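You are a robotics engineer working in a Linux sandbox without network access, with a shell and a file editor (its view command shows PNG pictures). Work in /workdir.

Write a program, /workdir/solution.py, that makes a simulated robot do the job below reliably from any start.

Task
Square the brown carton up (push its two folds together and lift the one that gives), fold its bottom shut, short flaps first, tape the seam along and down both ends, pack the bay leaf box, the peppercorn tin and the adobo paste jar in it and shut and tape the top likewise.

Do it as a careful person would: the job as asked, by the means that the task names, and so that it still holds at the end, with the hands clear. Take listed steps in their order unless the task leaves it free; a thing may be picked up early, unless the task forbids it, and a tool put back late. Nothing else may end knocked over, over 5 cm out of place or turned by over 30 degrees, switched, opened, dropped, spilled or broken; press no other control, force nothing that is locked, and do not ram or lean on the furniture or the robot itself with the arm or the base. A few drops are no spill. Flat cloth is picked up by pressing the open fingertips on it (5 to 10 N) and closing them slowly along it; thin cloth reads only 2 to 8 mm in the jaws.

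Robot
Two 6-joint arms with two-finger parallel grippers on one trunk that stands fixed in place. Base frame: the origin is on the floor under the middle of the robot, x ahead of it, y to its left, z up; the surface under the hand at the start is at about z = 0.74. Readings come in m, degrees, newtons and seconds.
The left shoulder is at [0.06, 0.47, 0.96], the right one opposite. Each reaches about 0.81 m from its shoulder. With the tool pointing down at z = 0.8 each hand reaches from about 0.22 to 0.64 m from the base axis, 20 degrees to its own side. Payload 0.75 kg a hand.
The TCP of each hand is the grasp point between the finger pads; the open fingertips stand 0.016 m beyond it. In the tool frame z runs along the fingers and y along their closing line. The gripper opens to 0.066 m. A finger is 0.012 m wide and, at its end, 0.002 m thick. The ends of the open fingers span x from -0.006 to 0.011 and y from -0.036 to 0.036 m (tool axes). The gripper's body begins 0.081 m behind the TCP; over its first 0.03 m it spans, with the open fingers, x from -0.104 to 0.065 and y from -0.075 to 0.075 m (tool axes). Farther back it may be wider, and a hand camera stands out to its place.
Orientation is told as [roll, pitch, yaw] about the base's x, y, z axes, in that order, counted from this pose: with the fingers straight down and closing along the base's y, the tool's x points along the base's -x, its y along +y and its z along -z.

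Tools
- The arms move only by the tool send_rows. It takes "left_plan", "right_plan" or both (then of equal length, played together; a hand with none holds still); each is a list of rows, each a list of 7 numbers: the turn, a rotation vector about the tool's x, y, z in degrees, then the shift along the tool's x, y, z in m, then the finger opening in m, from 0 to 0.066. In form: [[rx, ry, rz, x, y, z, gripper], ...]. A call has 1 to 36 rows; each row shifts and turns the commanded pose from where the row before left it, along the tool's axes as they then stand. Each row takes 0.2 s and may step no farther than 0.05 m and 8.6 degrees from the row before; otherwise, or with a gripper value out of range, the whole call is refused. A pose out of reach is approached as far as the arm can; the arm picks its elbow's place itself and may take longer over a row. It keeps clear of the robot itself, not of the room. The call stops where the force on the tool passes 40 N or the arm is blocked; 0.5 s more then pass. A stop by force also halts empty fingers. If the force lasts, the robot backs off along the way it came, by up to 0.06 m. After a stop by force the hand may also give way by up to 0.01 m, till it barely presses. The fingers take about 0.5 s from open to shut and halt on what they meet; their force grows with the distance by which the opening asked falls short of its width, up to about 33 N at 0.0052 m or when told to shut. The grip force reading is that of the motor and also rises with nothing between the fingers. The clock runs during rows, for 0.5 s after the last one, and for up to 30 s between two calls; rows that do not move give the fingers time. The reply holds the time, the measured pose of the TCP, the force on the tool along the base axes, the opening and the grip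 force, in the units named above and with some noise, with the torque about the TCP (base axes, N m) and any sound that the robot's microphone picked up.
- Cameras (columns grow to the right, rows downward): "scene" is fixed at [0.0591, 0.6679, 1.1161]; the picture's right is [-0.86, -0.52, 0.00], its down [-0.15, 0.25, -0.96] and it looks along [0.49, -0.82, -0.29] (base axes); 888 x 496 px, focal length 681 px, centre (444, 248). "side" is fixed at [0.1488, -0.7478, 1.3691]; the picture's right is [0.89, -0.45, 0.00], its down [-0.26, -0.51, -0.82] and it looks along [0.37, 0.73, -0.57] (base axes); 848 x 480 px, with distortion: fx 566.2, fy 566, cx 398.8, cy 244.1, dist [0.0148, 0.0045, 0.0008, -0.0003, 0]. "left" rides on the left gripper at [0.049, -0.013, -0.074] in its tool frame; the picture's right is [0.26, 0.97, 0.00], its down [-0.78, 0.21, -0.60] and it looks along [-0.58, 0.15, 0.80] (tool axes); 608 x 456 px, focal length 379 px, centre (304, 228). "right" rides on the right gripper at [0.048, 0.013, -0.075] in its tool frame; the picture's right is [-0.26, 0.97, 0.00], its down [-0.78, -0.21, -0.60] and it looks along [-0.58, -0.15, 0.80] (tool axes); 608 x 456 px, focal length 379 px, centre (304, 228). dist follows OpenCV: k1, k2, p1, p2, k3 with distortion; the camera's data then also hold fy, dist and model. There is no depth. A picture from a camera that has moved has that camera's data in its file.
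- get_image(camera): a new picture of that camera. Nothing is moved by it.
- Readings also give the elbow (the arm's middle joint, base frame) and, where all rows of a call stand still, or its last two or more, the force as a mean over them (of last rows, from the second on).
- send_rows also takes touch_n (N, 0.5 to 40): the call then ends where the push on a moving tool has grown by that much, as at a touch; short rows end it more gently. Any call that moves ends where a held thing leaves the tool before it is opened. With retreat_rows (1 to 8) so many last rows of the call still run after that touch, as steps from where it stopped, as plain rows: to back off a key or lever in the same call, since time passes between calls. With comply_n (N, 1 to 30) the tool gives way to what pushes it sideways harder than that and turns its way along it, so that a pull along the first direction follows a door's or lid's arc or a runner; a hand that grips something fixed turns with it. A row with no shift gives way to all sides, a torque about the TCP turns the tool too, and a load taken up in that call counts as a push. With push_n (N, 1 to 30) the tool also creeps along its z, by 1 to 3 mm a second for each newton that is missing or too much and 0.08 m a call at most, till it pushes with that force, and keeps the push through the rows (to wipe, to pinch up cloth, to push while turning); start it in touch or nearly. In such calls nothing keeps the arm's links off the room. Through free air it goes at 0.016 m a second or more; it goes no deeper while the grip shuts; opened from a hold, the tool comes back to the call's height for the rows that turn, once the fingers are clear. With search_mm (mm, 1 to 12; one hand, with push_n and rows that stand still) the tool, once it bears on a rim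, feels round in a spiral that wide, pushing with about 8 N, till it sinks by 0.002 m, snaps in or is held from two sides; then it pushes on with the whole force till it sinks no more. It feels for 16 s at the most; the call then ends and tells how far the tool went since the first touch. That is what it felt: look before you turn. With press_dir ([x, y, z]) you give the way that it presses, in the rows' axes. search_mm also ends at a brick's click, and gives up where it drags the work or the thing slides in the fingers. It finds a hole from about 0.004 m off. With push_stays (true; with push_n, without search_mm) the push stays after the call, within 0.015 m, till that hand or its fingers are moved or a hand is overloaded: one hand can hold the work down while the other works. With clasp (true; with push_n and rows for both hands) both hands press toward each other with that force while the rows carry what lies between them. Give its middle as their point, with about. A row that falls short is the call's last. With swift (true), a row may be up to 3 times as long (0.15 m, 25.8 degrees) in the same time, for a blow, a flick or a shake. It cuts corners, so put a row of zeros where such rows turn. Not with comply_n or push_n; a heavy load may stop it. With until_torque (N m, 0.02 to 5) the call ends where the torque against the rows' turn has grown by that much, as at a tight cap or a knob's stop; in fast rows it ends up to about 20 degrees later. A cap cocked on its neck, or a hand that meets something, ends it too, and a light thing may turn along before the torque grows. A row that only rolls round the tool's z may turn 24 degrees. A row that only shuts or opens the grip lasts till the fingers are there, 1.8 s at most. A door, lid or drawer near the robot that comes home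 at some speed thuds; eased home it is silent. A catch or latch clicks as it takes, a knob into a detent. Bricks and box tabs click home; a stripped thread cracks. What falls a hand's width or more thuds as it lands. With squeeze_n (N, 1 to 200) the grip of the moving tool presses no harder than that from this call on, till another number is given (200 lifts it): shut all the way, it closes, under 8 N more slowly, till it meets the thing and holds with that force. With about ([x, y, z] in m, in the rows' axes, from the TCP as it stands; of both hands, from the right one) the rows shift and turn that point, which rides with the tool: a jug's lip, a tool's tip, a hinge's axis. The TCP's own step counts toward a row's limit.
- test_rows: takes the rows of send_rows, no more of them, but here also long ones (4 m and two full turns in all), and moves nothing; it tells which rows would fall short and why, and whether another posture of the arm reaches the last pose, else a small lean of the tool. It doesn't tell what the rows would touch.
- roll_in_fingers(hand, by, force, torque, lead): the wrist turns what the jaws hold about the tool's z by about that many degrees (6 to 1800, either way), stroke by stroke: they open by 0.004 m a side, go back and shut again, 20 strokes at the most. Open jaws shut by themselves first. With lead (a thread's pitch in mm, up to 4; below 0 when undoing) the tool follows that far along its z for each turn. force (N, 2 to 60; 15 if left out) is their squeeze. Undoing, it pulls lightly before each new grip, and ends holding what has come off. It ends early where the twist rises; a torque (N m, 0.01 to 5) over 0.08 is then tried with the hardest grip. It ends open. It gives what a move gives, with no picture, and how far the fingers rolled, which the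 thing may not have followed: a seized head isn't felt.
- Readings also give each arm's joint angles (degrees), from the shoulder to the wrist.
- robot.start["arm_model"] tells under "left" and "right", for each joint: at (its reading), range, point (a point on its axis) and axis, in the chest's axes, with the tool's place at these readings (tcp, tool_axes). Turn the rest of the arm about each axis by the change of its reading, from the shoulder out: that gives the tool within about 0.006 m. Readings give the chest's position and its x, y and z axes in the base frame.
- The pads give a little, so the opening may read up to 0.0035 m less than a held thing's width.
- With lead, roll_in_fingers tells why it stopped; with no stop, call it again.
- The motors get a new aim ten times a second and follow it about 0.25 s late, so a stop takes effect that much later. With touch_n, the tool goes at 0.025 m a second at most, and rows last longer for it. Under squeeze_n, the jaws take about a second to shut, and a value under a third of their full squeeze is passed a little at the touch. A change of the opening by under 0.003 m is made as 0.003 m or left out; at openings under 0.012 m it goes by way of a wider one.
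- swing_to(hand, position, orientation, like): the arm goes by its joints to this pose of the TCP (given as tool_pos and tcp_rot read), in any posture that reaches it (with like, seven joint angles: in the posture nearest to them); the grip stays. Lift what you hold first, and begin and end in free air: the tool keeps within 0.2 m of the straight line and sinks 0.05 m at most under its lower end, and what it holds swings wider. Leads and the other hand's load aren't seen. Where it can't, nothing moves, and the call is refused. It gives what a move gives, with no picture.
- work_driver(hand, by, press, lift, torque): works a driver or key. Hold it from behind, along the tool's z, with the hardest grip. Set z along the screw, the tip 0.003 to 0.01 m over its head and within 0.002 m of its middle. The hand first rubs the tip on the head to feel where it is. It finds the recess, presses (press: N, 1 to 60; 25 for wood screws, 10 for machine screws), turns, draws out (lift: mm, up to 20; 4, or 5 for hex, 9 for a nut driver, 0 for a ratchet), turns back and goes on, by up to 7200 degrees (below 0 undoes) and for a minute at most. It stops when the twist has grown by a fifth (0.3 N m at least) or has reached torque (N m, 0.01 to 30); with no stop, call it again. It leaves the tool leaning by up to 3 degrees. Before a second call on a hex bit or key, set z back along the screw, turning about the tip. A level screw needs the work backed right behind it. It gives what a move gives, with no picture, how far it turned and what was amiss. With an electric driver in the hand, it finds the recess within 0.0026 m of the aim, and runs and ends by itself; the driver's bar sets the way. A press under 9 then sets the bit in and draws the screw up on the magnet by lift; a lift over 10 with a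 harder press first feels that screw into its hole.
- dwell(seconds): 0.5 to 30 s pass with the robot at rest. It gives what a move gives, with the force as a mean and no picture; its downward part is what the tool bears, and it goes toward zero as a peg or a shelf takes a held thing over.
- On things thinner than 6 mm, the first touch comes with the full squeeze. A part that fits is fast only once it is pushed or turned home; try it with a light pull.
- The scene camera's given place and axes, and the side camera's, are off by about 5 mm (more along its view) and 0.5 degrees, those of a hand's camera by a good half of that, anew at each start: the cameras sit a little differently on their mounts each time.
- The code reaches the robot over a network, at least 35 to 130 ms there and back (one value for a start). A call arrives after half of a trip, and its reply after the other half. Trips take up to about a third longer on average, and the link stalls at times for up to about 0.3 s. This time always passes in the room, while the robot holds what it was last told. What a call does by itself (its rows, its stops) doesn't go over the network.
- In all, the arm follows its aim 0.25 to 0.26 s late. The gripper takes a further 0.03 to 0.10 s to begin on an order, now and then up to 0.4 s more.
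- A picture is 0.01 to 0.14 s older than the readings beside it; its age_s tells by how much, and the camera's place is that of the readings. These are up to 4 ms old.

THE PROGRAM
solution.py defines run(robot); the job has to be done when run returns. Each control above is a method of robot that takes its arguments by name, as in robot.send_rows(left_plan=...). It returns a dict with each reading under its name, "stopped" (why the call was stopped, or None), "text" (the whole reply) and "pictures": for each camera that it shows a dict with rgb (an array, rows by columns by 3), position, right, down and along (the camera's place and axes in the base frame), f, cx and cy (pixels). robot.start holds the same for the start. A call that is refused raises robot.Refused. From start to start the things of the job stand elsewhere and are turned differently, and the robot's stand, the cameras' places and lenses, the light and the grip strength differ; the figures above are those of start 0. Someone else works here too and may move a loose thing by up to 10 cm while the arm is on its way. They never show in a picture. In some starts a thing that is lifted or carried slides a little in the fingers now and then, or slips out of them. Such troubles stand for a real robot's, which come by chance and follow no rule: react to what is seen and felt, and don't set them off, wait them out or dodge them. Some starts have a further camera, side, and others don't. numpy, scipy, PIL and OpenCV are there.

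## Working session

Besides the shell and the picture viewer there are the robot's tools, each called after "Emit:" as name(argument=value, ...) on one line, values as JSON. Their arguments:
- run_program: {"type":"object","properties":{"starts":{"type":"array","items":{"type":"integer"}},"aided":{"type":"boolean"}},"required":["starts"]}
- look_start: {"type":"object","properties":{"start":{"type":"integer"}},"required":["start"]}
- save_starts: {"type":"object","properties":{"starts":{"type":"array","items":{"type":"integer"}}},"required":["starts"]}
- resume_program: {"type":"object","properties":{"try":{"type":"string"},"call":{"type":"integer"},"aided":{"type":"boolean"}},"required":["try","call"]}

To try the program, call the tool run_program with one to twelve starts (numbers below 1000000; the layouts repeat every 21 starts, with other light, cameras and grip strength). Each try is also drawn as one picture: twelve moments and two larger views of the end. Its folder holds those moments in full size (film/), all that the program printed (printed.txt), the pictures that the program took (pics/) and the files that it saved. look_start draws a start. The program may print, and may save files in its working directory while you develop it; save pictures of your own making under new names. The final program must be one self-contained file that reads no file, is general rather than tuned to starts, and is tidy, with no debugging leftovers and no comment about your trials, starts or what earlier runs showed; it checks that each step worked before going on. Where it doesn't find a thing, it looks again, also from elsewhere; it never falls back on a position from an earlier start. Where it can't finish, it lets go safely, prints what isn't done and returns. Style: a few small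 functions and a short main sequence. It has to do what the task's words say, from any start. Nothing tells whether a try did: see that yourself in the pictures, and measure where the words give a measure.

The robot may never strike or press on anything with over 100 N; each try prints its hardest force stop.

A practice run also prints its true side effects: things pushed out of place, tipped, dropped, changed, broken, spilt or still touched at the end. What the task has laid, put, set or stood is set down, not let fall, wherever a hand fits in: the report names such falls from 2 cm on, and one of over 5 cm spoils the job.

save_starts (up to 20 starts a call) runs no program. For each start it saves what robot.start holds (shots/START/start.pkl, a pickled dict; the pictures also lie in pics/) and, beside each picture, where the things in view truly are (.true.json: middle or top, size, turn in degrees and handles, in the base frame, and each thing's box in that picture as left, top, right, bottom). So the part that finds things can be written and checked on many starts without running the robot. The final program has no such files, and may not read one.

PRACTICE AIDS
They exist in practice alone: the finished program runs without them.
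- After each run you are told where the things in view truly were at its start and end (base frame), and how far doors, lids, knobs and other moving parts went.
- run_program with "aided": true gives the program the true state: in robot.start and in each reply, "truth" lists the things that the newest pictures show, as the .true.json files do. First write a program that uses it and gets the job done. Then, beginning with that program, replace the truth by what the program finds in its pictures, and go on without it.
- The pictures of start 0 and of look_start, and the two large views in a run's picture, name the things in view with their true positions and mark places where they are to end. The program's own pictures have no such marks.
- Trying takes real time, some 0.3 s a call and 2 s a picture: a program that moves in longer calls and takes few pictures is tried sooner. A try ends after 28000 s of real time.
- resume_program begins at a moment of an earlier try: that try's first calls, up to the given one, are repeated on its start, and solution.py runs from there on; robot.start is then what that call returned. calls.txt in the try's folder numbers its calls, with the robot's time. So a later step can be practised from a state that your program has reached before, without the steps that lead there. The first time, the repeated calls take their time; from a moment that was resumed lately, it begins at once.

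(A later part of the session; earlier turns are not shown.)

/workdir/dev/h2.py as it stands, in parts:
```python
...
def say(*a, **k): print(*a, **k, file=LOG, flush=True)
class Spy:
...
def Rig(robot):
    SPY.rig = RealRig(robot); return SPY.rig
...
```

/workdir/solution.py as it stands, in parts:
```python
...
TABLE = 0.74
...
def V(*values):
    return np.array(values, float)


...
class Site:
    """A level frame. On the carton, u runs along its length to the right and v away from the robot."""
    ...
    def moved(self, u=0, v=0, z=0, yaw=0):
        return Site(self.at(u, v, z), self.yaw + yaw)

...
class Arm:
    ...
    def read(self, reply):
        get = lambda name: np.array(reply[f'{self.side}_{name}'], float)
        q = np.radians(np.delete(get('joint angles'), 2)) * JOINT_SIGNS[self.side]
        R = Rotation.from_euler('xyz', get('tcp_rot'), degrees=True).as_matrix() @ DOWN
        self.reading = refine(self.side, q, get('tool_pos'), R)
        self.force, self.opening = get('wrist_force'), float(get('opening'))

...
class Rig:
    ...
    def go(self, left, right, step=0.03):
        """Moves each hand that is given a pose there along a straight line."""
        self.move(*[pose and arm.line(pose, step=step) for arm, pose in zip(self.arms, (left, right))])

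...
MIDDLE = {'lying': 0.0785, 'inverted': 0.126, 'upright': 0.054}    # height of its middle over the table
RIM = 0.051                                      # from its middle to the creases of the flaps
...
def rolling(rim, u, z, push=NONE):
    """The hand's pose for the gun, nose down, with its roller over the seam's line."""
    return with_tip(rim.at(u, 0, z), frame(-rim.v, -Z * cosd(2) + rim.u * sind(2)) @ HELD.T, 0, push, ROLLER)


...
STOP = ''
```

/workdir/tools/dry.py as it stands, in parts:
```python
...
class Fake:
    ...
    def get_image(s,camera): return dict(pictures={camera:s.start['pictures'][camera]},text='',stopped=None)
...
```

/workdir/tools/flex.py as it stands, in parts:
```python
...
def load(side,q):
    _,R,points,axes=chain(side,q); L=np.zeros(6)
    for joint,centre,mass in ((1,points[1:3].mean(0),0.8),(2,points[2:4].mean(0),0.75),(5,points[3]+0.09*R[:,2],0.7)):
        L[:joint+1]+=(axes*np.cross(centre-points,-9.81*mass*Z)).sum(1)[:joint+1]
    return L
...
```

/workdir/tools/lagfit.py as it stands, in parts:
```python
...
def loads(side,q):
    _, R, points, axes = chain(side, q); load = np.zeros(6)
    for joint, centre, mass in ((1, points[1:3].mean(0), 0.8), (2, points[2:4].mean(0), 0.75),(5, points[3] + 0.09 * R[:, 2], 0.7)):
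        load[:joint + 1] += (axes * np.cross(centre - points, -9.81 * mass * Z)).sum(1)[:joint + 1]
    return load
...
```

```bash
cd /workdir && cat src/b_arm.py
```

```text
# ---------------------------------------------------------------- arms

TIP = V(0.002, 0, 0.016)
EASY_WRIST = V(0, 0, 1.5, 0, 1.5, 0)


def with_tip(point, axes, grip=0, push=NONE, tip=TIP):
    """The pose (place, axes, opening, push) that has a point of the fingers at a point of the room."""
    return point - axes @ tip, axes, grip, push


def raised(pose, height):
    return pose[0] + Z * height, pose[1], pose[2], NONE


def in_reach(side, pose):
    """A pose, drawn toward the shoulder as far as the arm needs."""
    p, R = pose[:2]
    for _ in range(40):
        if np.linalg.norm(p - R[:, 2] * HAND - SHOULDER[side]) > 0.57:
            p = p + 0.005 * unit((SHOULDER[side] - p) * V(1, 1, 0))
    return (p, *pose[1:])


def above(poses, height):
    """The poses of both hands, raised and within reach."""
    return [in_reach(side, raised(pose, height)) for side, pose in zip(SHOULDER, poses)]


def way_out(arm):
    """Poses that take a hand's push off, back it away a little and lift it."""
    p, R = arm.at
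    back = (p - R[:, 2] * V(0.015, 0.015, 0), R, arm.grip, NONE)
    return back, in_reach(arm.side, raised(back, np.clip(1.05 - p[2], 0.02, 0.17)))


class Arm:
    """One arm. Poses are true ones: the errors of the readings are allowed for."""

    def __init__(self, side, reply):
        self.side = side
        self.errors = np.zeros(12)      # joint offsets, then shift and turn of the camera on its mount
        self.grey = np.zeros(2)         # the tint that the table has in its camera
        self.way = np.zeros(6)          # the direction in which each joint last moved
        self.trim = np.zeros(6)         # how much each joint was measured to lag beyond the model
        self.grip, self.push = OPEN, np.zeros(3)
        self.load = (0.0, np.zeros(3))  # mass in the hand, and its centre in the tool's frame
        self.lever = np.zeros(3)        # where the push acts, in the tool's frame
        self.read(reply)
        self.aim = (forward(side, self.reading)[0] + V(0.001, 0, 0.0055), DOWN)
        self.target = self.reading.copy()

    def read(self, reply):
        get = lambda name: np.array(reply[f'{self.side}_{name}'], float)
        q = np.radians(np.delete(get('joint angles'), 2)) * JOINT_SIGNS[self.side]
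        R = Rotation.from_euler('xyz', get('tcp_rot'), degrees=True).as_matrix() @ DOWN
        self.reading = refine(self.side, q, get('tool_pos'), R)
        self.force, self.opening = get('wrist_force'), float(get('opening'))

    @property
    def at(self):
        return forward(self.side, self.reading + self.errors[:6])

    @property
    def goal(self):
        return forward(self.side, self.target + self.errors[:6])

    @property
    def pose(self):
        return (*self.goal, self.grip, self.push)

    def point(self, local):
        """Where a point of the tool is."""
        p, R = self.at
        return p + R @ local

    def solve(self, p, R, near):
        q = inverse(self.side, p, R, near)
        if q is None:
            raise Trouble(f'the {self.side} hand cannot reach {np.round(p, 3)}')
        return q

    def steps(self, path):
        """A path in joint readings, with the opening and push at each."""
        q, steps = self.target + self.errors[:6], []
        for p, R, grip, push in path:
            q = self.solve(p, R, q)
            steps.append((q - self.errors[:6], grip, push))
        return steps

    def strain(self):
        """How far the soft joints give under the hand's push and load."""
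        weight, R = 9.81 * self.load[0] * Z, self.goal[1]
        wrench = np.r_[self.push + weight, np.cross(R @ self.load[1], weight) + np.cross(R @ self.lever, self.push)]
        return jacobian(self.side, self.target).T @ wrench / STIFFNESS

    def command(self):
        return forward(self.side, self.target - lag(self.side, self.target, self.way) - self.trim + self.strain())

    def row(self, q, grip, push):
        """The row that takes the commanded pose to where it must be for the hand to push so at q."""
        self.way = np.clip(self.way + (q - self.target) / math.radians(0.4), -1, 1)
        self.target, self.grip, self.push = q, grip, push
        (p, R), (p0, R0) = self.command(), self.aim
        twist, shift = np.degrees(rotvec(R0.T @ R)), R0.T @ (p - p0)
        twist *= min(1, 8.5 / (np.linalg.norm(twist) + 1e-9))
        shift *= min(1, 0.049 / (np.linalg.norm(shift) + 1e-9))
        self.aim = (p0 + R0 @ shift, R0 @ spin(np.radians(twist)))
        return [float(value) for value in (*twist, *shift, grip)]

    def compliance(self):
        """How far the hand gives to a force, as a matrix."""
        J = jacobian(self.side, self.target)[:3]
        return J / STIFFNESS @ J.T

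    def miss(self):
        return self.goal[0] - self.at[0]

    def halted(self):
        """After a stop the commanded pose is the measured one."""
        self.target, self.push = self.reading.copy(), np.zeros(3)
        self.trim[:] = 0
        self.aim = self.command()

    def line(self, *keys, step=0.03, after=None):
        """Poses along straight lines through keys (place, axes, opening, push); None keeps a value."""
        poses = list(after or [])
        for key in keys:
            p0, R0, _, f0 = last = poses[-1] if poses else self.pose
            p1, R1, grip, f1 = (old if new is None else new for new, old in zip((*key, None, None, None), last))
            twist = rotvec(R0.T @ R1)
            n = math.ceil(max(np.linalg.norm(p1 - p0) / step, angle_between(R0, R1) / 6.5,
                              np.linalg.norm(f1 - f0) / 4, 1) - 1e-6)
            poses += [(p0 + (p1 - p0) * t, R0 @ spin(twist * t), grip, f0 + (f1 - f0) * t)
                      for t in np.arange(1, n + 1) / n]
        return poses

    def swing(self, p, R, grip, near):
        """Poses along an even move of the joints; where the wrist passes through straight, it moves alone."""
        first, last = self.target + self.errors[:6], self.solve(p, R, near)
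        keys = [first, last]
        if first[4] * last[4] < 0:
            straight = first + (last - first) * first[4] / (first[4] - last[4])
            keys[1:1] = [straight + np.eye(6)[4] * np.clip(q[4], -0.23, 0.15) for q in (first, last)]
        poses = []
        for q0, q1 in zip(keys, keys[1:]):
            fine = [forward(self.side, q0 + (q1 - q0) * t) for t in np.linspace(0, 1, 21)]
            pace = max(max(np.linalg.norm(a[0] - b[0]) / 0.035, angle_between(a[1], b[1]) / 7)
                       for a, b in zip(fine, fine[1:]))
            n = max(1, math.ceil(pace * 20), math.ceil(np.abs(q1 - q0).max() / 0.2))
            poses += [(*forward(self.side, q0 + (q1 - q0) * i / n), grip, NONE) for i in range(1, n + 1)]
        return poses


class Rig:
    """Both arms and their cameras."""

    def __init__(self, robot):
        self.robot = robot
        self.arms = self.left, self.right = Arm('left', robot.start), Arm('right', robot.start)
        self.heard = ''

    def move(self, left=None, right=None, shortfall=0.012, **options):
        """Plays lists of poses; a hand that is stopped, or falls short by more than is allowed, is trouble."""
        paths = {arm: arm.steps(path) for arm, path in zip(self.arms, (left, right)) if path}
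        count = max(map(len, paths.values()))
        for first in range(0, count, 36):
            rows = range(first, min(count, first + 36))
            plans = {arm.side + '_plan': [arm.row(*path[min(i, len(path) - 1)]) for i in rows]
                     for arm, path in paths.items()}
            reply = self.robot.send_rows(**plans, **options)
            self.left.read(reply)
            self.right.read(reply)
            self.heard = reply.get('heard', '')
            halted = [arm for arm in paths if reply['stopped']
                      or f'{arm.side} hand out of reach' in reply['text'] and np.linalg.norm(arm.miss()) > shortfall]
            for arm in halted:
                arm.halted()
            if halted:
                raise Trouble(reply['stopped'] or f'the {halted[0].side} hand fell short')

    def go(self, left, right, step=0.03):
        """Moves each hand that is given a pose there along a straight line."""
        self.move(*[pose and arm.line(pose, step=step) for arm, pose in zip(self.arms, (left, right))])

    def travel(self, left, right, near=(EASY_WRIST, EASY_WRIST)):
        """Swings each hand that is given a pose there through free air, and sees that it arrives."""
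        paths = [pose and arm.swing(*pose[:3], like) for arm, pose, like in zip(self.arms, (left, right), near)]
        self.move(*paths, shortfall=np.inf)
        for arm, path in zip(self.arms, paths):
            if path and (np.abs(arm.reading - arm.target).max() > 0.2 or np.linalg.norm(arm.miss()) > 0.02):
                say('    REPOSTURE', arm.side, np.degrees(arm.reading - arm.target).round())
                self.anchor(arm)

    def anchor(self, arm):
        """Gives an arm its commanded pose and posture outright, where rows only add to the last."""
        p, R = arm.command()
        try:
            reply = self.robot.swing_to(
                hand=arm.side, position=p.tolist(),
                orientation=Rotation.from_matrix(R @ DOWN).as_euler('xyz', degrees=True).tolist(),
                like=np.insert(np.degrees(arm.target * JOINT_SIGNS[arm.side]), 2, 0).tolist())
        except self.robot.Refused as refusal:
            arm.halted()
            raise Trouble(f'the {arm.side} arm cannot swing: {refusal}') from None
        arm.aim = p, R
        arm.read(reply)

    def follow(self, hands, angles, strength=1.15):
        """Bends a flap by the poses hands(angle, strength), and adapts the strength to how the flap keeps up."""
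        for angle in angles:
            pushes = [strong[3] - weak[3] for weak, strong in zip(hands(angle, 0), hands(angle, 1))]
            for _ in range(3):
                self.go(*hands(angle, strength), 0.007)
                behind = sum(push @ arm.miss() for arm, push in zip(self.arms, pushes))
                give = sum(push @ arm.compliance() @ push for arm, push in zip(self.arms, pushes))
                show(f'follow {angle} k{strength:.2f} lag{1000 * behind / np.linalg.norm(pushes, axis=1).max():.0f}')
                strength = np.clip(strength + np.clip(0.6 * behind / give, -0.25, 0.2), 0.5, 1.9)
                if behind < 0.007 * np.linalg.norm(pushes, axis=1).max():
                    break
        return strength

    def one(self, arm, path, **options):
        self.move(**{arm.side: path}, **options)

    def wait(self, seconds):
        reply = self.robot.dwell(seconds=seconds)
        for arm in self.arms:
            arm.read(reply)

    def settle(self, *arms, within=0.0015):
        """Corrects hands in free air till they are where they were sent."""
        for _ in range(3):
            again = {}
            for arm in arms:
                if np.linalg.norm(arm.miss()) > within:
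                    miss = arm.reading - arm.target
                    wrong = np.abs(miss) > np.radians([0.08, 0.08, 0.08, 0.3, 0.15, 0.6])
                    arm.trim += miss * wrong
                    arm.way[wrong] = -np.sign(miss[wrong])
                    again[arm.side] = [arm.pose]
            if not again:
                break
            self.move(**again)

    def look(self, arm):
        return View(arm, self.robot.get_image(camera=arm.side)['pictures'][arm.side])
```

```bash
cd /workdir && ls -t old | head; ls runs/072_start390 runs/074_start411; f=$(ls -t old/*/g_tape.py | sed -n 2p); echo $f; awk '/^def tape_half/,/^def take_hold/' $f
```

```text
src_072b
src_069
src_067
src_066
src_064
h2_072.py
solution_070.py
e19.py
e18.py
f0.py
runs/072_start390:
calls.txt
ck_b_spin.pkl
ck_b_tape1.pkl
ck_b_tape2.pkl
ck_back.pkl
ck_pack1.pkl
ck_pack2.pkl
ck_plan.pkl
ck_square.pkl
ck_stand.pkl
ck_survey.pkl
ck_upend.pkl
film.png
log.pkl
log.txt
printed.txt
solution.py

runs/074_start411:
calls.txt
film
film.png
log.pkl
log.txt
pics
printed.txt
solution.py
old/src_069/g_tape.py
def tape_half(rig, rim):
    """Rolls tape up the right end wall and along the seam to past its middle."""
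    arm = rig.right
    arm.lever = ROLLER
    at = lambda *where: rolling(rim, *where)
    roller = lambda: (arm.at[0] + arm.at[1] @ arm.lever - rim.place) @ rim.axes
    rig.travel(None, at(0.2, 0.04))
    show('nose down', 1)
    rig.look(arm)
    rig.go(None, at(0.145, -0.034), 0.02)
    rig.settle(arm)
    rig.go(None, at(0.131, -0.034), 0.005)
    for u in (0.122, 0.117, 0.112):
        rig.go(None, at(u, -0.034, -9 * rim.u), 0.005)
        if 'rip' in rig.heard:
            break
    show(f'wall {u:.3f} {roller()}', 1)
    rig.go(None, at(u, -0.008, Z - 9 * rim.u), 0.004)
    show('up', 1)
    rig.go(None, at(0.138, -0.008), 0.006)
    rig.move(right=arm.line(at(0.136, 0.033), at(0.093, 0.033), step=0.02))
    rig.settle(arm)
    rig.move(right=arm.line(at(0.093, 0.021), at(0.093, 0.02, -6 * Z), step=0.005))
    show(f'top {roller()}', 1)
    rig.go(None, at(-0.02, 0.02, -rim.u - 6 * Z), 0.006)
    show('rolled', 1)
    rig.move(right=arm.line(at(-0.02, 0.036), at(0.02, 0.07), at(0.2, 0.07), step=0.015))
    show('off', 1)


def take_hold(rig, rim):
```

```bash
cd /workdir && cat tools/trace.py | head -30; for s in 411 418 414; do python3 - $s <<'E'
import pickle,sys,numpy as np
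s=sys.argv[1]; L=pickle.load(open(f'/workdir/runs/074_start{s}/log.pkl','rb'))
c={'411':308,'418':193,'414':640}[s]
for e in L:
    if c-6<=e['call']<=c+1 and e['name']!='get_image':
        r=e['rep']; g=[t for t in r.get('truth',[]) if 'gun' in t['name']]
        print(s,e['call'],e['kw'],r['t'],np.round(r['right_tool_pos'],3),r['right_opening'],r['right_gripper_force'],r['right_wrist_force'],r.get('heard'),g and (g[0]['centre'],g[0]['yaw'],g[0]['tilt']))
E
done
```

```text
# trace.py RUNDIR first last thing : per call, the hand's and the thing's state
exec(open('/workdir/tools/lib.py').read())
d, a, b, name = sys.argv[1], int(sys.argv[2]), int(sys.argv[3]), sys.argv[4]; side = sys.argv[5] if len(sys.argv) > 5 else 'right'
f = lambda v: '/'.join('%.0f' % x for x in v); last = None
for e in pickle.load(open(glob.glob(f'/workdir/runs/{d}')[0] + '/log.pkl', 'rb')):
    if a <= e['call'] <= b and side + '_tool_pos' in e['rep']:
        A = Arm.__new__(Arm); A.__dict__.update(e['arms'][side]); A.read(e['rep']); p, R = A.at; t = [t for t in e['rep'].get('truth', []) if name in t['name']]
        s = (f(p * 1000), 'o%.0f g%.0f' % (A.opening * 1000, e['rep'][side + '_gripper_force']), *([f(V(*t[0]['centre']) * 1000), f([t[0]['yaw'], t[0]['tilt']]), 'ih', f(R.T @ (V(*t[0]['centre']) - p) * 1000)] if t else []), e['rep'].get('heard', ''), (e['rep']['stopped'] or '')[11:40])
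        if s != last: print(e['call'], e['name'][:4], *s)
        last = s
411 302 {'squeeze_n': 14} 557.7 [ 0.391 -0.68   0.769] 0.022 11.9 [2.7, -1.0, -0.3] None ([0.439, -0.668, 0.769], -6.0, 0)
411 303 {} 560.5 [ 0.442 -0.686  0.902] 0.022 12.4 [-11.0, 5.8, -4.6] None ([0.485, -0.673, 0.866], -6.0, 41)
411 304 {} 561.7 [ 0.443 -0.686  0.919] 0.022 12.0 [2.5, -1.7, -10.5] None ([0.486, -0.673, 0.883], -6.0, 41)
411 305 {'squeeze_n': 200} 562.9 [ 0.444 -0.686  0.921] 0.0217 32.1 [8.2, -4.3, -7.8] None ([0.487, -0.673, 0.885], -6.0, 41)
411 306 {} 564.1 [ 0.444 -0.686  0.964] 0.0217 32.5 [2.9, -1.6, -10.6] None ([0.487, -0.673, 0.928], -6.0, 41)
411 307 {} 570.1 [ 0.385 -0.423  1.151] 0.0217 32.9 [6.4, 2.1, 2.4] None ([0.384, -0.441, 1.095], -68.0, 91)
411 308 {} 572.3 [ 0.398 -0.368  1.083] 0.0 24.4 [0.2, -1.1, 1.0] thud []
411 309 {} 575.5 [ 0.385 -0.368  1.107] 0.0 24.3 [1.7, -0.1, -4.9] thud, thud []
418 187 {'squeeze_n': 14} 354.3 [ 0.457 -0.654  0.77 ] 0.0219 14.7 [8.4, -3.1, 0.3] None ([0.502, -0.631, 0.769], 6.0, 0)
418 188 {} 357.1 [ 0.508 -0.646  0.903] 0.0219 14.6 [-11.7, 5.2, -5.2] None ([0.548, -0.623, 0.866], 6.0, 41)
418 189 {} 358.2 [ 0.51  -0.646  0.92 ] 0.0219 14.8 [3.7, -2.2, -11.0] None ([0.549, -0.623, 0.883], 6.0, 40)
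418 190 {'squeeze_n': 200} 359.4 [ 0.51  -0.646  0.921] 0.0216 28.4 [2.5, -0.8, -10.8] None ([0.549, -0.623, 0.884], 6.0, 40)
418 191 {} 360.5 [ 0.509 -0.646  0.964] 0.0216 28.1 [2.7, -1.7, -10.0] None ([0.549, -0.623, 0.927], 6.0, 40)
418 192 {} 366.1 [ 0.37  -0.416  1.151] 0.0216 28.7 [6.1, 2.3, 1.7] None ([0.369, -0.435, 1.095], -60.0, 91)
418 193 {} 368.3 [ 0.384 -0.362  1.081] 0.0 22.5 [-1.3, -2.3, -2.4] thud, thud, thud []
418 194 {} 371.2 [ 0.371 -0.36   1.105] 0.0 21.9 [1.3, 0.5, -4.6] None []
414 634 {'squeeze_n': 14} 1136.7 [ 0.501 -0.667  0.769] 0.0218 13.5 [-5.0, 2.3, 5.1] None ([0.549, -0.644, 0.769], 3.0, 0)
414 635 {} 1139.4 [ 0.553 -0.661  0.903] 0.0218 13.7 [-15.1, 6.2, -5.0] None ([0.596, -0.64, 0.866], 4.0, 40)
414 636 {} 1140.6 [ 0.554 -0.661  0.916] 0.0218 13.5 [8.2, -4.3, -8.5] None ([0.596, -0.64, 0.879], 4.0, 40)
414 637 {'squeeze_n': 200} 1141.8 [ 0.554 -0.661  0.919] 0.0216 32.4 [15.9, -6.7, -7.4] None ([0.597, -0.64, 0.882], 4.0, 40)
414 638 {} 1142.9 [ 0.554 -0.661  0.964] 0.0216 32.0 [5.5, -1.3, -10.5] None ([0.598, -0.64, 0.927], 4.0, 39)
414 639 {} 1148.7 [ 0.383 -0.417  1.07 ] 0.0216 32.3 [7.4, 2.9, 0.4] None ([0.383, -0.433, 1.013], -67.0, 91)
414 640 {} 1150.3 [ 0.405 -0.377  1.037] 0.0224 32.3 [-8.5, -10.7, 33.2] rip, thud ([0.398, -0.375, 0.889], 117.0, 86)
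414 641 {} 1151.2 [ 0.405 -0.37   1.024] 0.0221 32.8 [3.4, 4.5, -4.5] None ([0.398, -0.373, 0.89], 124.0, 86)
```

View /workdir/runs/074_start411/film.png

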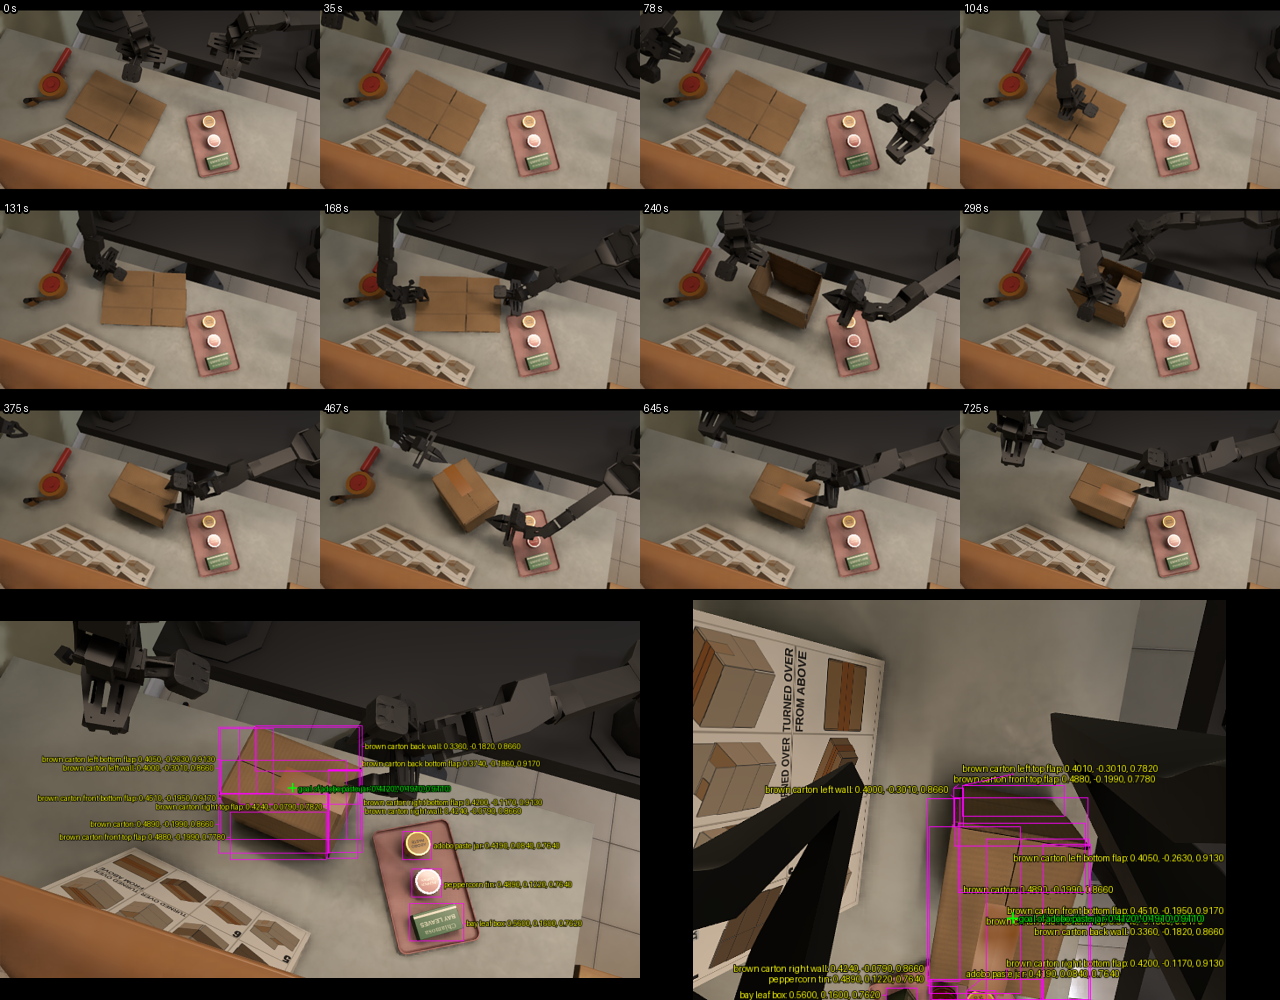

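```bash
cd /workdir && cat src/d_things.py; cat dev/t2.py | head -60
```

```text
# ---------------------------------------------------------------- finding things

END, SIDE_WALL = 0.1135, 0.0785                  # from the carton's middle to the outside of its walls
MIDDLE = {'lying': 0.0785, 'inverted': 0.126, 'upright': 0.054}    # height of its middle over the table
RIM = 0.051                                      # from its middle to the creases of the flaps

# Hues from and to and least strength, against the table's tint; the pixels of print that are bridged.
Colour = namedtuple('Colour', 'low high least bridge', defaults=[0])
CARD = Colour(35, 85, 0.17)

# bodies: the parts that have the colour; hull: half length, half width, rounding and height; period: of its yaw
Kind = namedtuple('Kind', 'name colour bodies hull period')
BAY = Kind('bay leaf box', Colour(115, 165, 0.07, 6), [block((-0.045, 0.045), (-0.025, 0.025), [0.04])],
           (0.045, 0.025, 0, 0.04), 180)
TIN = Kind('peppercorn tin', Colour(-8, 22, 0.5), [drum(0, 0, 0.022, [0.044])], (0, 0, 0.0265, 0.045), 0)
JAR = Kind('adobo paste jar', Colour(64, 92, 0.5), [drum(0, 0, 0.025, (0.036, 0.044))], (0, 0, 0.0265, 0.045), 0)
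TRAY = Kind('tray', Colour(-25, 22, 0.16), [block((-0.085, 0.085), (-0.13, 0.13), (0, 0.013))], (0.07, 0.115, 0.015, 0.014), 180)
GUN = Kind('tape gun', Colour(-8, 76, 0.55), [drum(0.036, 0.01, 0.054, (0.005, 0.053)),
                                         block((-0.153, -0.026), (-0.028, -0.007), (0.014, 0.044))],
           (0.124, 0.033, 0.03, 0.06), 360)
FLAT = Kind('flat carton', CARD, [block((-0.184, 0.184), (-0.125, 0.125), (0.001, 0.01))], (0.185, 0.127, 0, 0.013), 180)
BOX = Kind('carton', CARD, None, (END, SIDE_WALL, 0.005, 0.185), 180)


def tipped(kind, bodies, up, forward, size):
    """A thing that stands on edge, its underside to its right; size is its half length, half width and height."""
    bodies = [body @ frame(up, forward) for body in bodies]
    foot = V(*bodies[0].mean(0)[:2], np.vstack(bodies)[:, 2].min())
    return kind._replace(bodies=[body - foot for body in bodies], hull=(*size[:2], 0, size[2]))


BAY_BLOCK = block((-0.045, 0.045), (-0.025, 0.025), (0, 0.036))
GUN_PARTS = [*GUN.bodies, drum(0.141, -0.05, 0.013, (0.005, 0.053))]
# How a thing may lie after a fall; the first is as it should.
LIES = {BAY.name: [BAY._replace(bodies=[BAY_BLOCK]), tipped(BAY, [BAY_BLOCK], -Y, X, (0.045, 0.018, 0.05)),
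                   tipped(BAY, [BAY_BLOCK], X, Y, (0.025, 0.018, 0.09))],
        GUN.name: [GUN._replace(bodies=GUN_PARTS), tipped(GUN, GUN_PARTS, heading(-68), X, (0.15, 0.025, 0.1)),
                   tipped(GUN, GUN_PARTS, heading(83), -X, (0.15, 0.025, 0.1))]}


def fit_thing(views, kind, rough):
    """How well the pictures bear a thing out (pixels, and share of the outline), and its site near a rough one."""
    site = lambda x: Site(V(x[0], x[1], TABLE), x[2])
    x, share, pixels = fit_outline(views, kind.colour, lambda x: [site(x).points(body) for body in kind.bodies],
                                   (*rough.place[:2], rough.yaw), (0.02, 0.02, 15 * (kind.period > 0)))
    told(kind, site(x), f'share {share:.2f} views {len(views)} h {kind.hull[3]} px {pixels:.0f}')
    return pixels, share, site(x)


def find(views, kind, middle, size):
    """The rough site of a thing within a square round a middle, or None."""
    height = TABLE + min(0.07, kind.bodies[0][:, 2].max())
    plans, grids = zip(*[view.from_above(view.marks(kind.colour), height, middle, size, 0.004) for view in views])
    plan = sum(plans) / np.maximum(1, sum(np.abs(plan) for plan in plans))
    score, rough = best_match(plan, grids[0], kind.bodies, range(-180, kind.period - 179, 10), 0.012)
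    say('      found', kind.name, '%.2f' % score) if score < 0.45 else None
    return rough if score > 0.2 else None


def search(rig, arm, lies, near):
    """How a thing lies, and its site: seen from two sides above its last site, or else from higher up and round about."""
    views, length = [], lies[0].hull[0]
    for du, dv, height in ((0, 0, 0), (0, 0, 0), (0, 0, 0.1), (0, 0.12, 0.1), (0, -0.12, 0.1), (-0.12, 0, 0.1), (0.12, 0, 0.1)):
        spot = near.place + V(du, dv, 0.03)
        away = bearing(spot - SHOULDER[arm.side])
        eye = spot + Z * (0.29 + height + min(length, 0.08)) - 0.08 * heading(away + 55 * (-1) ** len(views))
        views = [*views[-1:], view_from(rig, arm, eye, spot, away)]
        fits = [(*fit_thing(views, lie, rough), lie) for lie in lies
                if len(views) > 1 and (rough := find(views, lie, spot, 0.16 + length))]
        _, share, site, lie = max(fits, key=lambda fit: fit[0], default=(0, 0, None, None))
        if share > 0.35:
            return lie, site
    raise Trouble(f'the {lies[0].name} was not found')


def look_for(rig, arm, kind, near):
    return search(rig, arm, [kind], near)[1]


def hover_over(rig, arm, kind, site, pose):
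    """Brings the hand to a pose over a thing, and sees from there that the thing is still where it was."""
    rig.one(arm, arm.line(pose))
    _, share, seen = fit_thing([rig.look(arm)], kind, site)
    if share < 0.15 or not seen.near(site, 0.015, 10):
        raise Trouble(f'the {kind.name} has moved')
    return seen


def lower_round(rig, arm, *poses):
    """Lowers the open fingers round a thing; they must not land on anything."""
    rig.one(arm, arm.line(*poses, step=0.008))
    say('      miss', (arm.miss() * 1000).round())
    if arm.miss()[2] < -0.009:
        raise Trouble('a finger has landed on something')
    rig.settle(arm)


# Angles of the left, right, near and far flap.
STANDING, SHORT_IN, NEAR_IN, AJAR, SHUT = (0, 0, 0, 0), (66, 66, 0, 0), (87, 87, 45, 0), (87, 87, 50, 50), (90, 90, 90, 90)


class Carton(namedtuple('Carton', 'site lie flaps open_below skew')):
    """The carton as it is, or may be: flaps are the upper ones, and skew is 90 when it is flat."""

    @property
    def rim(self):
        return self.site.moved(z=MIDDLE[self.lie] + RIM)

    def but(self, **changes):
        return self._replace(**changes)

    def bodies(self):
        """The corners of the walls and of each flap that stands out from them."""
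        bodies = [block((-END, END), (-SIDE_WALL, SIDE_WALL), (-RIM - 0.001, RIM + 0.001))]
        for azimuth, angle in zip((0, 180, 90, -90), self.flaps):
            half, reach, sunk = (0.108, 0.0765, 0) if azimuth % 180 else (0.073, 0.1115, 0.003)
            for side, fold in [(1, angle)] + [(-1, 0)] * self.open_below:
                flap = block((-0.002, 0.0015), (-half, half), (0, FLAP)) @ ry(math.radians(fold)).T
                bodies.append(Site(NONE, azimuth).points(flap + V(-reach, 0, RIM - sunk)) * V(1, 1, side))
        if self.lie == 'lying':
            rise = V(sind(self.skew), 0, cosd(self.skew))
            shape, middle = np.array([X, -rise, Y]), Z * BOARD + rise * WIDE / 2
        else:
            shape, middle = np.array([X, heading(90 - self.skew), Z]), Z * MIDDLE[self.lie]
        return [self.site.points(body @ shape + middle) for body in bodies]


def carton_views(rig, arms, carton):
    """Pictures of the carton from above its left and its right end."""
    eyes = {rig.left: V(-0.09, 0.2, 0.36), rig.right: V(-0.05, -0.22, 0.36)}
    spot = carton.site.at(0, 0, MIDDLE[carton.lie] + 0.02)
    rig.travel(*[arm in arms and looking(arm.side, spot + eyes[arm], spot, bearing(-eyes[arm])) for arm in rig.arms])
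    return [rig.look(arm) for arm in arms]


def fit_carton(views, guess):
    """How well the pictures bear a guess out (pixels, and share of the outline), and the guess with its site and skew refined."""
    at = lambda x: guess.but(site=Site(V(x[0], x[1], TABLE), x[2]), skew=x[3])
    loose = guess.open_below * (15 if guess.lie == 'lying' else 0.7)
    x, share, pixels = fit_outline(views, CARD, lambda x: at(x).but(flaps=x[4:]).bodies(),
                                   (*guess.site.place[:2], guess.site.yaw, guess.skew, *guess.flaps),
                                   (0.05, 0.05, 20, loose, *[0.1 if guess.flaps == SHUT else 8] * 4))
    FITS.append(f'{guess.lie[:3]}/{guess.site.yaw:.0f}/{x[3]:.1f}/{"/".join("%.0f" % a for a in x[4:])} {share:.2f} {pixels / 1000:.1f}k')
    return pixels, share, at(x)


def slot_width(view, rim):
    """How wide the dark slot between the long flaps is."""
    points = rim.points(block(np.linspace(-0.02, 0.02, 9), np.arange(-0.04, 0.04, 0.001), [0.002]))
    light = np.median(sample(view.rgb.mean(2), view.pixels(points)).reshape(9, -1), axis=0)
    return 0.001 * (light < 0.5 * np.percentile(light, 80)).sum()


def bare_length(view, rim, line):
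    """How much of a line on the carton, in steps of 4 mm, looks like the card on either side of it: no tape."""
    shades = np.dstack([np.log(view.rgb.mean(2) + 2), view.tint()]).transpose(2, 0, 1)

    def strip(*offsets):
        pixels = view.pixels(rim.points(np.array(line) + Y * V(*offsets)[:, None, None]))
        return np.median([sample(shade, pixels) for shade in shades], axis=1)
    contrast = np.mean([np.linalg.norm(strip(*side * V(0.005, 0.01, 0.015)) - strip(*side * V(0.033, 0.037, 0.041)), axis=0)
                        for side in (-1, 1)], axis=0)
    say('      contrast', (contrast * 100).astype(int))
    return 0.004 * (contrast < 0.07).sum()


def is_taped(rig, rim):
    """Whether tape is seen all along the right half of the seam, and down the end wall below it."""
    view = view_from(rig, rig.right, rim.at(0.33, 0, 0.17), rim.at(END, 0, -0.01), rim.yaw + 180)
    seam = bare_length(view, rim, [(u, 0, 0.003) for u in np.arange(0, 0.106, 0.004)])
    wall = bare_length(view, rim, [(END, 0, -z) for z in np.arange(0.008, 0.038, 0.004)])
    say('    tape gaps', seam, wall)
    return seam < 0.01 and wall < 0.006


def bare_depth(view, middle):
    """How far ahead the table is bare behind a point, short of anything coloured that stands there."""
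    plan, grid = view.from_above(view.marks(Colour(-180, 180, 0.13)), TABLE, middle, 0.2, 0.004)
    strip = plan[:, np.abs(grid[0, :, 1] - middle[1]) < 0.085]
    taken = ((strip >= 0).mean(1) > 0.15) & (grid[:, 0, 0] > middle[0])
    return grid[taken, 0, 0].min(initial=middle[0] + 0.2) - 0.045
def state(name):
    t = SPY.truth[NAMES.get(name, name)]; say('   STATE', name, t['centre'], t['yaw'], t['tilt'], 'call', t['call'], SPY.n)
def lose(job, arm, kind):
    rig = job.rig
    rig.one(arm, [(*arm.pose[:2], OPEN, NONE)] * 4); arm.load = (0, NONE); rig.one(arm, [(*arm.pose[:2], 0, NONE)] * 4); state(kind.name)
    try: job.withdraw()
    except Trouble as e: say('TROUBLE', e)
    state(kind.name)
def goods_test(job, kind, mode):
    rig, room = job.rig, job.room
    cost, grasp = fetching_grasp(room, kind, room.site(kind)); arm = getattr(rig, grasp.side)
    further, spot, way = halfway(room, kind, grasp); say('   TEST', kind.name, mode, grasp, cost, further)
    if spot is None or cost > 100: return
    park(rig, rig.left if arm is rig.right else rig.right)
    item = room.note(kind, look_for(rig, arm, kind, room.site(kind)))
    job.in_hand = arm, kind, lambda: put_down(rig, arm, kind, item, grasp)
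    pick(rig, arm, kind, item, grasp)
    pose = grasping(kind, spot, way, 0)
    if mode == 'weak':
        put_down(rig, arm, kind, room.note(kind, spot), way); park(rig, arm); arm = rig.right
        item = room.note(kind, look_for(rig, arm, kind, spot)); grasp = packing_grasp(room, kind, item)[1]
        old = rig.robot.robot.send_rows
        SPY.weak = True
        job.in_hand = arm, kind, lambda: put_down(rig, arm, kind, item, grasp)
        try: pick(rig, arm, kind, item, grasp)
        except Trouble as e: say('TROUBLE', e)
        SPY.weak = False; job.withdraw(); return state(kind.name)
    send(rig, arm, raised(pose, 0.11))
    if mode != 'straight':
        axis = pose[1][:, 1] if mode == 'end' else heading(way.azimuth)
        for angle in (60, -60, 50, -50):
            R = turn(axis, angle) @ pose[1]; p = pose[0] + Z * 0.08
            if R[2, 2] < -0.3 and room.strain(arm.side, (p, R, 0), (kind,)) < 20: rig.one(arm, arm.line((p, R))); break
    lose(job, arm, kind)
def gun_test(job, mode):
    rig = job.rig; arm = rig.right; park(rig, rig.left); job.fetch_gun(); say('   TEST gun', mode)
    if mode == 0: rig.go(None, raised(arm.pose, -0.04))
    if mode == 2: rig.go(None, (arm.pose[0], turn(job.room.site(GUN).u, 20) @ arm.pose[1]))
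    if mode == 3: rig.go(None, (arm.pose[0], turn(job.room.site(GUN).u, -25) @ arm.pose[1]))
    lose(job, arm, GUN); job.return_gun(); state(GUN.name)
def steps_of(job):
    n = int(os.getcwd().split('start')[-1]); job.is_packed = lambda kind: False
    def once(f, *a):
        def g():
            try: f(*a)
            except Trouble as e:
                say('TROUBLE', e, '@', [f.name for f in traceback.extract_tb(e.__traceback__)][1:])
                try: job.withdraw()
                except Trouble as e: say('TROUBLE', e)
        return g
    return [('survey', job.survey), ('note', lambda: job.room.note(FLAT, job.carton.site.moved(u=0.075))),
            ('gun', once(gun_test, job, n % 4)), ('bay', once(goods_test, job, BAY, ('end', 'side', 'weak')[n % 3])),
            ('round', once(goods_test, job, (TIN, JAR)[n % 2], ('straight', 'straight', 'end')[n % 3]))]
def checkpoint(name, job): say('CHECKPOINT', name, SPY.n, SPY.rep['t'])
_one = Rig.one
def one(rig, arm, path, **o):
    if SPY.__dict__.get('weak') and o.get('squeeze_n'): o['squeeze_n'] = 1
    return _one(rig, arm, path, **o)
Rig.one = one
```

```bash
cd /workdir && sed -n 305,311p runs/074_start411/calls.txt | cut -c1-260; python3 - <<'E'
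import pickle
L=pickle.load(open('/workdir/runs/074_start411/log.pkl','rb'))
e=[e for e in L if e['call']==307][0]; print(list(e['rep'].keys())); print(list(e['rep']['pictures'].keys())); print(list(L[0]['rep']['pictures'].keys()))
E
grep -E "front .* back" runs/074_start4*/log.txt | cut -c1-80; cat src/i_pack.py | sed -n 60,175p
```

```text
305 562.9 s send_rows
306 564.1 s send_rows
307 570.1 s send_rows
308 572.3 s send_rows
309 575.5 s send_rows
310 576.4 s swing_to
311 577.2 s swing_to
['stopped', 'text', 't', 'left_tool_pos', 'left_tcp_rot', 'left_wrist_force', 'left_moment', 'left_opening', 'left_gripper_force', 'left_joint angles', 'left_elbow', 'right_tool_pos', 'right_tcp_rot', 'right_wrist_force', 'right_moment', 'right_opening', 'right_gripper_force', 'right_joint angles', 'right_elbow', "right joints allow a turn about the tool's z of", 'chest position', 'chest axes', 'truth', 'pictures']
[]
['scene', 'right', 'left', 'side']
runs/074_start411/log.txt:    front 0.290 back 0.651 (0.651)
runs/074_start412/log.txt:    front 0.290 back 0.643 (0.643)
runs/074_start413/log.txt:    front 0.259 back 0.636 (0.636)
runs/074_start414/log.txt:    front 0.290 back 0.623 (0.623)
runs/074_start415/log.txt:    front 0.167 back 0.492 (0.492)
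runs/074_start416/log.txt:    front 0.186 back 0.536 (0.465)
runs/074_start417/log.txt:    front 0.290 back 0.637 (0.637)
runs/074_start418/log.txt:    front 0.290 back 0.623 (0.623)
runs/074_start419/log.txt:    front 0.290 back 0.683 (0.683)
runs/074_start420/log.txt:    front 0.290 back 0.630 (0.630)
runs/074_start421/log.txt:    front 0.290 back 0.629 (0.629)
runs/074_start422/log.txt:    front 0.290 back 0.641 (0.641)
            for azimuth in (yaw, yaw - 180) if kind.period else (yaw - 40, yaw - 130):
                way = Grasp(grasp.side, azimuth, grasp.tilt, grasp.along)
                best = min(best, (cost + grasp_cost(room, kind, item, way), item, way), key=lambda choice: choice[0])
    return best


def route(room, kind):
    """The cost of packing a thing, its first grasp, and the spot and grasp to set it down with if it needs a second."""
    direct = *packing_grasp(room, kind, room.site(kind)), None
    if direct[0] < 3:
        return direct
    cost, grasp = fetching_grasp(room, kind, room.site(kind))
    further, *relay = halfway(room, kind, grasp)
    return direct if direct[0] < 3 + cost + further else (3 + cost + further, grasp, relay)


def check_held(arm, kind):
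    if not 0.042 < arm.opening < 0.058:
        raise Trouble(f'the {kind.name} is not in the fingers')


def pick(rig, arm, kind, item, grasp):
    """Grips a thing and lifts it; the hand's camera tells whether it has stayed as it was in the fingers."""
    send(rig, arm, raised(grasping(kind, item, grasp), LIFT[arm.side]))
    item = hover_over(rig, arm, kind, item, raised(grasping(kind, item, grasp), 0.06))
    pose = grasping(kind, item, grasp)
    wide = (pose[0] + heading(grasp.azimuth - 90) * 0.032 * sind(grasp.lean), *pose[1:])   # for a leaning hand's lower finger
    hover_over(rig, arm, kind, item, raised(wide, 0.03))
    rig.settle(arm)
    lower_round(rig, arm, raised(wide, 0.018), raised(pose, 0.016), pose)
    rig.one(arm, [(*pose[:2], 0, NONE)] * 6, squeeze_n=9 if kind is BAY else 16)
    show('gripped', kind)
    check_held(arm, kind)
    before = rig.look(arm).marks(kind.colour)
    heights = 0.003, 0.006, 0.008, 0.009, 0.01, 0.03, LIFT[arm.side]
    rig.one(arm, arm.line(*[raised(arm.pose, height) for height in heights], step=0.018))
    show('lifted', kind)
    check_held(arm, kind)
    after = rig.look(arm).marks(kind.colour)
    say('      kept', kind.name, (before > 0.5).sum(), '%.2f' % np.mean(after[before > 0.5] < -0.5))
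    if ((before > 0.5) & (after < -0.5)).sum() > 0.3 * (before > 0.5).sum():
        raise Trouble(f'the {kind.name} has slid in the fingers')


def put_down(rig, arm, kind, item, grasp):
    pose = grasping(kind, item, grasp, 0)
    send(rig, arm, raised(pose, LIFT[arm.side]))
    rig.one(arm, arm.line(raised(pose, 0.02), step=0.02))
    rig.settle(arm)
    rig.one(arm, arm.line(raised(pose, -0.002), step=0.005))
    show('put', kind)
    check_held(arm, kind)
    rig.one(arm, arm.line(*[(None, None, OPEN)] * 4, raised((*pose[:2], OPEN), LIFT[arm.side]), step=0.015))
    show('let go', kind)


def put_in(rig, kind, box):
    """Lowers a thing between the open flaps, moves it over to its corner and lets go of it on the floor."""
    arm, (end, side) = rig.right, SLOTS[kind.name]
    axes = box.axes @ pointing(90 * side, PACKING_TILT)
    at = lambda u, v, z, lean=0: (box.at(end * u, side * v, kind.hull[3] - 0.005 + z), turn(box.v, -end * lean) @ axes)
    way_in = [at(0, 0.018, 0.155), at(0, 0.041, 0.135), at(0, 0.042, 0.06), at(0.04, 0.042, 0.025, 9)]
    rig.travel(None, (*at(0, 0.018, 0.2), 0))
    rig.settle(arm)
    rig.move(right=arm.line(*way_in, step=0.012))
    rig.settle(arm)
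    show('in', kind)
    rig.move(right=arm.line(at(0.04, 0.042, 0.003, 9), step=0.005))
    show('floor', kind)
    check_held(arm, kind)
    rig.move(right=arm.line(*[(None, None, 0.062)] * 4, at(0.04, 0.042, 0.04, 9), *way_in[2::-1], at(0, 0.018, 0.21), step=0.012))
    show('packed', kind)


def toppling(side, lie, site, angle, gap=0):
    """The shut fingertips on the left face of a thing on edge, when it has tipped by an angle to its right."""
    _, half, _, height = lie.hull
    point = site.at(0, -half) + site.axes @ turn(X, angle) @ V(0, 2 * half + 0.003 + gap, height - 0.012)
    return with_tip(point, pointing(bearing(site.place - SHOULDER[side]), 15), 0)


def topple(rig, room, lie, site):
    """Pushes a thing that stands on edge over onto its underside."""
    length, half, _, height = lie.hull
    last, alone = bearing((height, 2 * half)) + 12, [room.things[lie.name][0]]

    def cost(choice):
        arm, site = choice
        poses = [toppling(arm.side, lie, site, *stage) for stage in ((0, 0.025), (last, 0))]
        landing = site.points(block((-length, length), (-half - height - 0.02, 0), [0.02]))
        return (sum(room.strain(arm.side, pose, alone) for pose in poses) + room.crowding(landing, alone)
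                + over(room.front, landing[:, 0].min(), 0.002))
    arm, site = min(itertools.product(rig.arms, [site, site.moved(yaw=180)][:360 // lie.period]), key=cost)
    start = toppling(arm.side, lie, site, 0, 0.025)
    park(rig, rig.left if arm is rig.right else rig.right)
    send(rig, arm, in_reach(arm.side, raised(start, 0.12)))
    rig.one(arm, arm.line(raised(start, 0.025)))
    rig.settle(arm)
    lower_round(rig, arm, start)
    rig.one(arm, arm.line(*[toppling(arm.side, lie, site, angle) for angle in np.linspace(0, last, 9)], step=0.005))
    rig.one(arm, arm.line(in_reach(arm.side, raised(arm.pose, 0.12))))


def find_fallen(rig, room, arm, kind, near):
    """Finds a thing that has fallen, and lays it flat if it has landed on edge."""
    lies = LIES.get(kind.name, [kind])
    for _ in range(3):
        lie, near = search(rig, arm, lies, near)
        room.note(kind, near)
        if lie is lies[0]:
            return
        topple(rig, room, lie, near)
    raise Trouble(f'the {kind.name} could not be laid flat')
```

```bash
cd /workdir && cat > dev/res.py <<'E'
def restore(robot, run_dir, call):
    global SPY
    SPY = Spy(robot, call); L = pickle.load(open(f'/workdir/runs/{run_dir}/log.pkl', 'rb')); e = [e for e in L if e['call'] == call][-1]
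    SPY.start = e['rep']; rig = Rig(SPY)
    for a in rig.arms: a.__dict__.update(pickle.loads(pickle.dumps(e['arms'][a.side]))); a.read(e['rep'])
    return rig
def film(rig, n, cam='side', name='red tape gun', pause=0):
    for i in range(n):
        r = rig.robot.get_image(camera=cam); t = [t for t in r.get('truth', []) if t['name'] == name]
        say('   film', r.get('t'), t and (t[0]['centre'], t[0]['yaw'], t[0]['tilt']))
        if pause: time.sleep(pause)
E
cat > dev/t3.py <<'E'
def run(robot):
    rig = restore(robot, '074_start411', 307); rim = Site(V(0.411, -0.192, TABLE), -95.9).moved(z=MIDDLE['inverted'] + RIM).moved(v=0.003)
    film(rig, 1)
    try: rig.go(None, rolling(rim, 0.145, -0.034), 0.02)
    except Trouble as e: say('TROUBLE', e)
    film(rig, 14)
E
cat > mkt.sh <<'E'
#!/bin/sh
cd /workdir; { cat src/[a-z]_*.py dev/h2.py dev/res.py dev/$1; echo "STOP = '$STOP'"; } > solution.py; python3 -c "import ast;ast.parse(open('solution.py').read())"
E
chmod +x mkt.sh; ./mkt.sh t3.py
```

```text
(no output)
```

Emit:
resume_program(try="074_start411", call=307, aided=true)

```text
start 411: the program ran to its end; ended at 574 s after 16 calls; force stops 0; side effects: parcel back bottom is still touched; parcel front bottom is still touched; picture: runs/075_start411/film.png
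truly, at the start (base frame, m): brown carton middle [0.495, -0.234, 0.742], turned -100.0 degrees; bay leaf box middle [0.56, 0.159, 0.762], turned -58.0 degrees; brown carton inside top [0.451, -0.227, 0.818], turned -100.0 degrees; peppercorn tin middle [0.489, 0.121, 0.764], turned -62.0 degrees; adobo paste jar middle [0.419, 0.083, 0.764], turned -62.0 degrees; brown carton left bottom flap middle [0.417, -0.185, 0.748], turned to 0.0 degrees (shut 90.0, open 0.0); brown carton front bottom flap middle [0.408, -0.219, 0.742], turned to 0.0 degrees (shut 90.0, open 0.0); brown carton left wall middle [0.501, -0.2, 0.748], turned to 2.0 degrees (shut 90.0, open 0.0); brown carton back bottom flap middle [0.383, -0.367, 0.751], turned to 0.0 degrees (shut 90.0, open 0.0); brown carton back wall middle [0.47, -0.382, 0.751], turned to 178.0 degrees (shut 90.0, open 0.0); brown carton right bottom flap middle [0.381, -0.403, 0.744], turned to -0.0 degrees (shut 90.0, open 0.0); brown carton left top flap middle [0.585, -0.214, 0.748], turned to 0.0 degrees (shut 90.0, open 0.0); brown carton front top flap middle [0.583, -0.249, 0.742], turned to 0.0 degrees (shut 90.0, open 0.0); brown carton right wall middle [0.465, -0.417, 0.744], turned to 2.0 degrees (shut 90.0, open 0.0); pink tray middle [0.489, 0.121, 0.747], turned -62.0 degrees; brown carton back top flap middle [0.558, -0.397, 0.751], turned to 0.0 degrees (shut 90.0, open 0.0)
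truly, at the end (base frame, m): brown carton middle [0.49, -0.196, 0.866], turned 85.0 degrees; bay leaf box middle [0.56, 0.16, 0.762], turned -58.0 degrees; brown carton inside top [0.414, -0.189, 0.911], turned 85.0 degrees; peppercorn tin middle [0.489, 0.122, 0.764], turned -62.0 degrees; adobo paste jar middle [0.419, 0.084, 0.764], turned -62.0 degrees; brown carton right bottom flap middle [0.42, -0.115, 0.913], turned to 90.0 degrees (shut 90.0, open 0.0); brown carton right wall middle [0.424, -0.077, 0.866], turned to 89.5 degrees (shut 90.0, open 0.0); brown carton back bottom flap middle [0.375, -0.184, 0.917], turned to 90.3 degrees (shut 90.0, open 0.0); brown carton front bottom flap middle [0.452, -0.192, 0.917], turned to 90.3 degrees (shut 90.0, open 0.0); brown carton back wall middle [0.337, -0.181, 0.866], turned to 90.5 degrees (shut 90.0, open 0.0); brown carton left bottom flap middle [0.407, -0.262, 0.913], turned to 90.0 degrees (shut 90.0, open 0.0); brown carton right top flap middle [0.424, -0.077, 0.782], turned to 0.0 degrees (shut 90.0, open 0.0); brown carton back top flap middle [0.338, -0.181, 0.778], turned to 0.8 degrees (shut 90.0, open 0.0); brown carton front top flap middle [0.49, -0.196, 0.778], turned to 0.9 degrees (shut 90.0, open 0.0); brown carton left wall middle [0.404, -0.3, 0.866], turned to 89.5 degrees (shut 90.0, open 0.0); brown carton left top flap middle [0.404, -0.3, 0.782], turned to -0.7 degrees (shut 90.0, open 0.0)
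truly, parts that move: brown carton left bottom flap turns from 90 (shut) to 0 (open) degrees: 0 at the start, 0 to 114.5 on the way, 90 at the end; brown carton front bottom flap turns from 90 (shut) to 0 (open) degrees: 0 at the start, -1.5 to 90.3 on the way, 90.3 at the end; brown carton left wall turns from 90 (shut) to 0 (open) degrees: 2 at the start, 2 to 135 on the way, 89.5 at the end; brown carton back bottom flap turns from 90 (shut) to 0 (open) degrees: 0 at the start, -1.5 to 90.3 on the way, 90.3 at the end; brown carton back wall turns from 90 (shut) to 0 (open) degrees: 178 at the start, 45 to 178 on the way, 90.5 at the end; brown carton right bottom flap turns from 90 (shut) to 0 (open) degrees: -0 at the start, -0.1 to 111.4 on the way, 90 at the end; brown carton left top flap turns from 90 (shut) to 0 (open) degrees: 0 at the start, -0.7 to 0 on the way, -0.7 at the end; brown carton front top flap turns from 90 (shut) to 0 (open) degrees: 0 at the start, -2.2 to 1.4 on the way, 0.9 at the end
```

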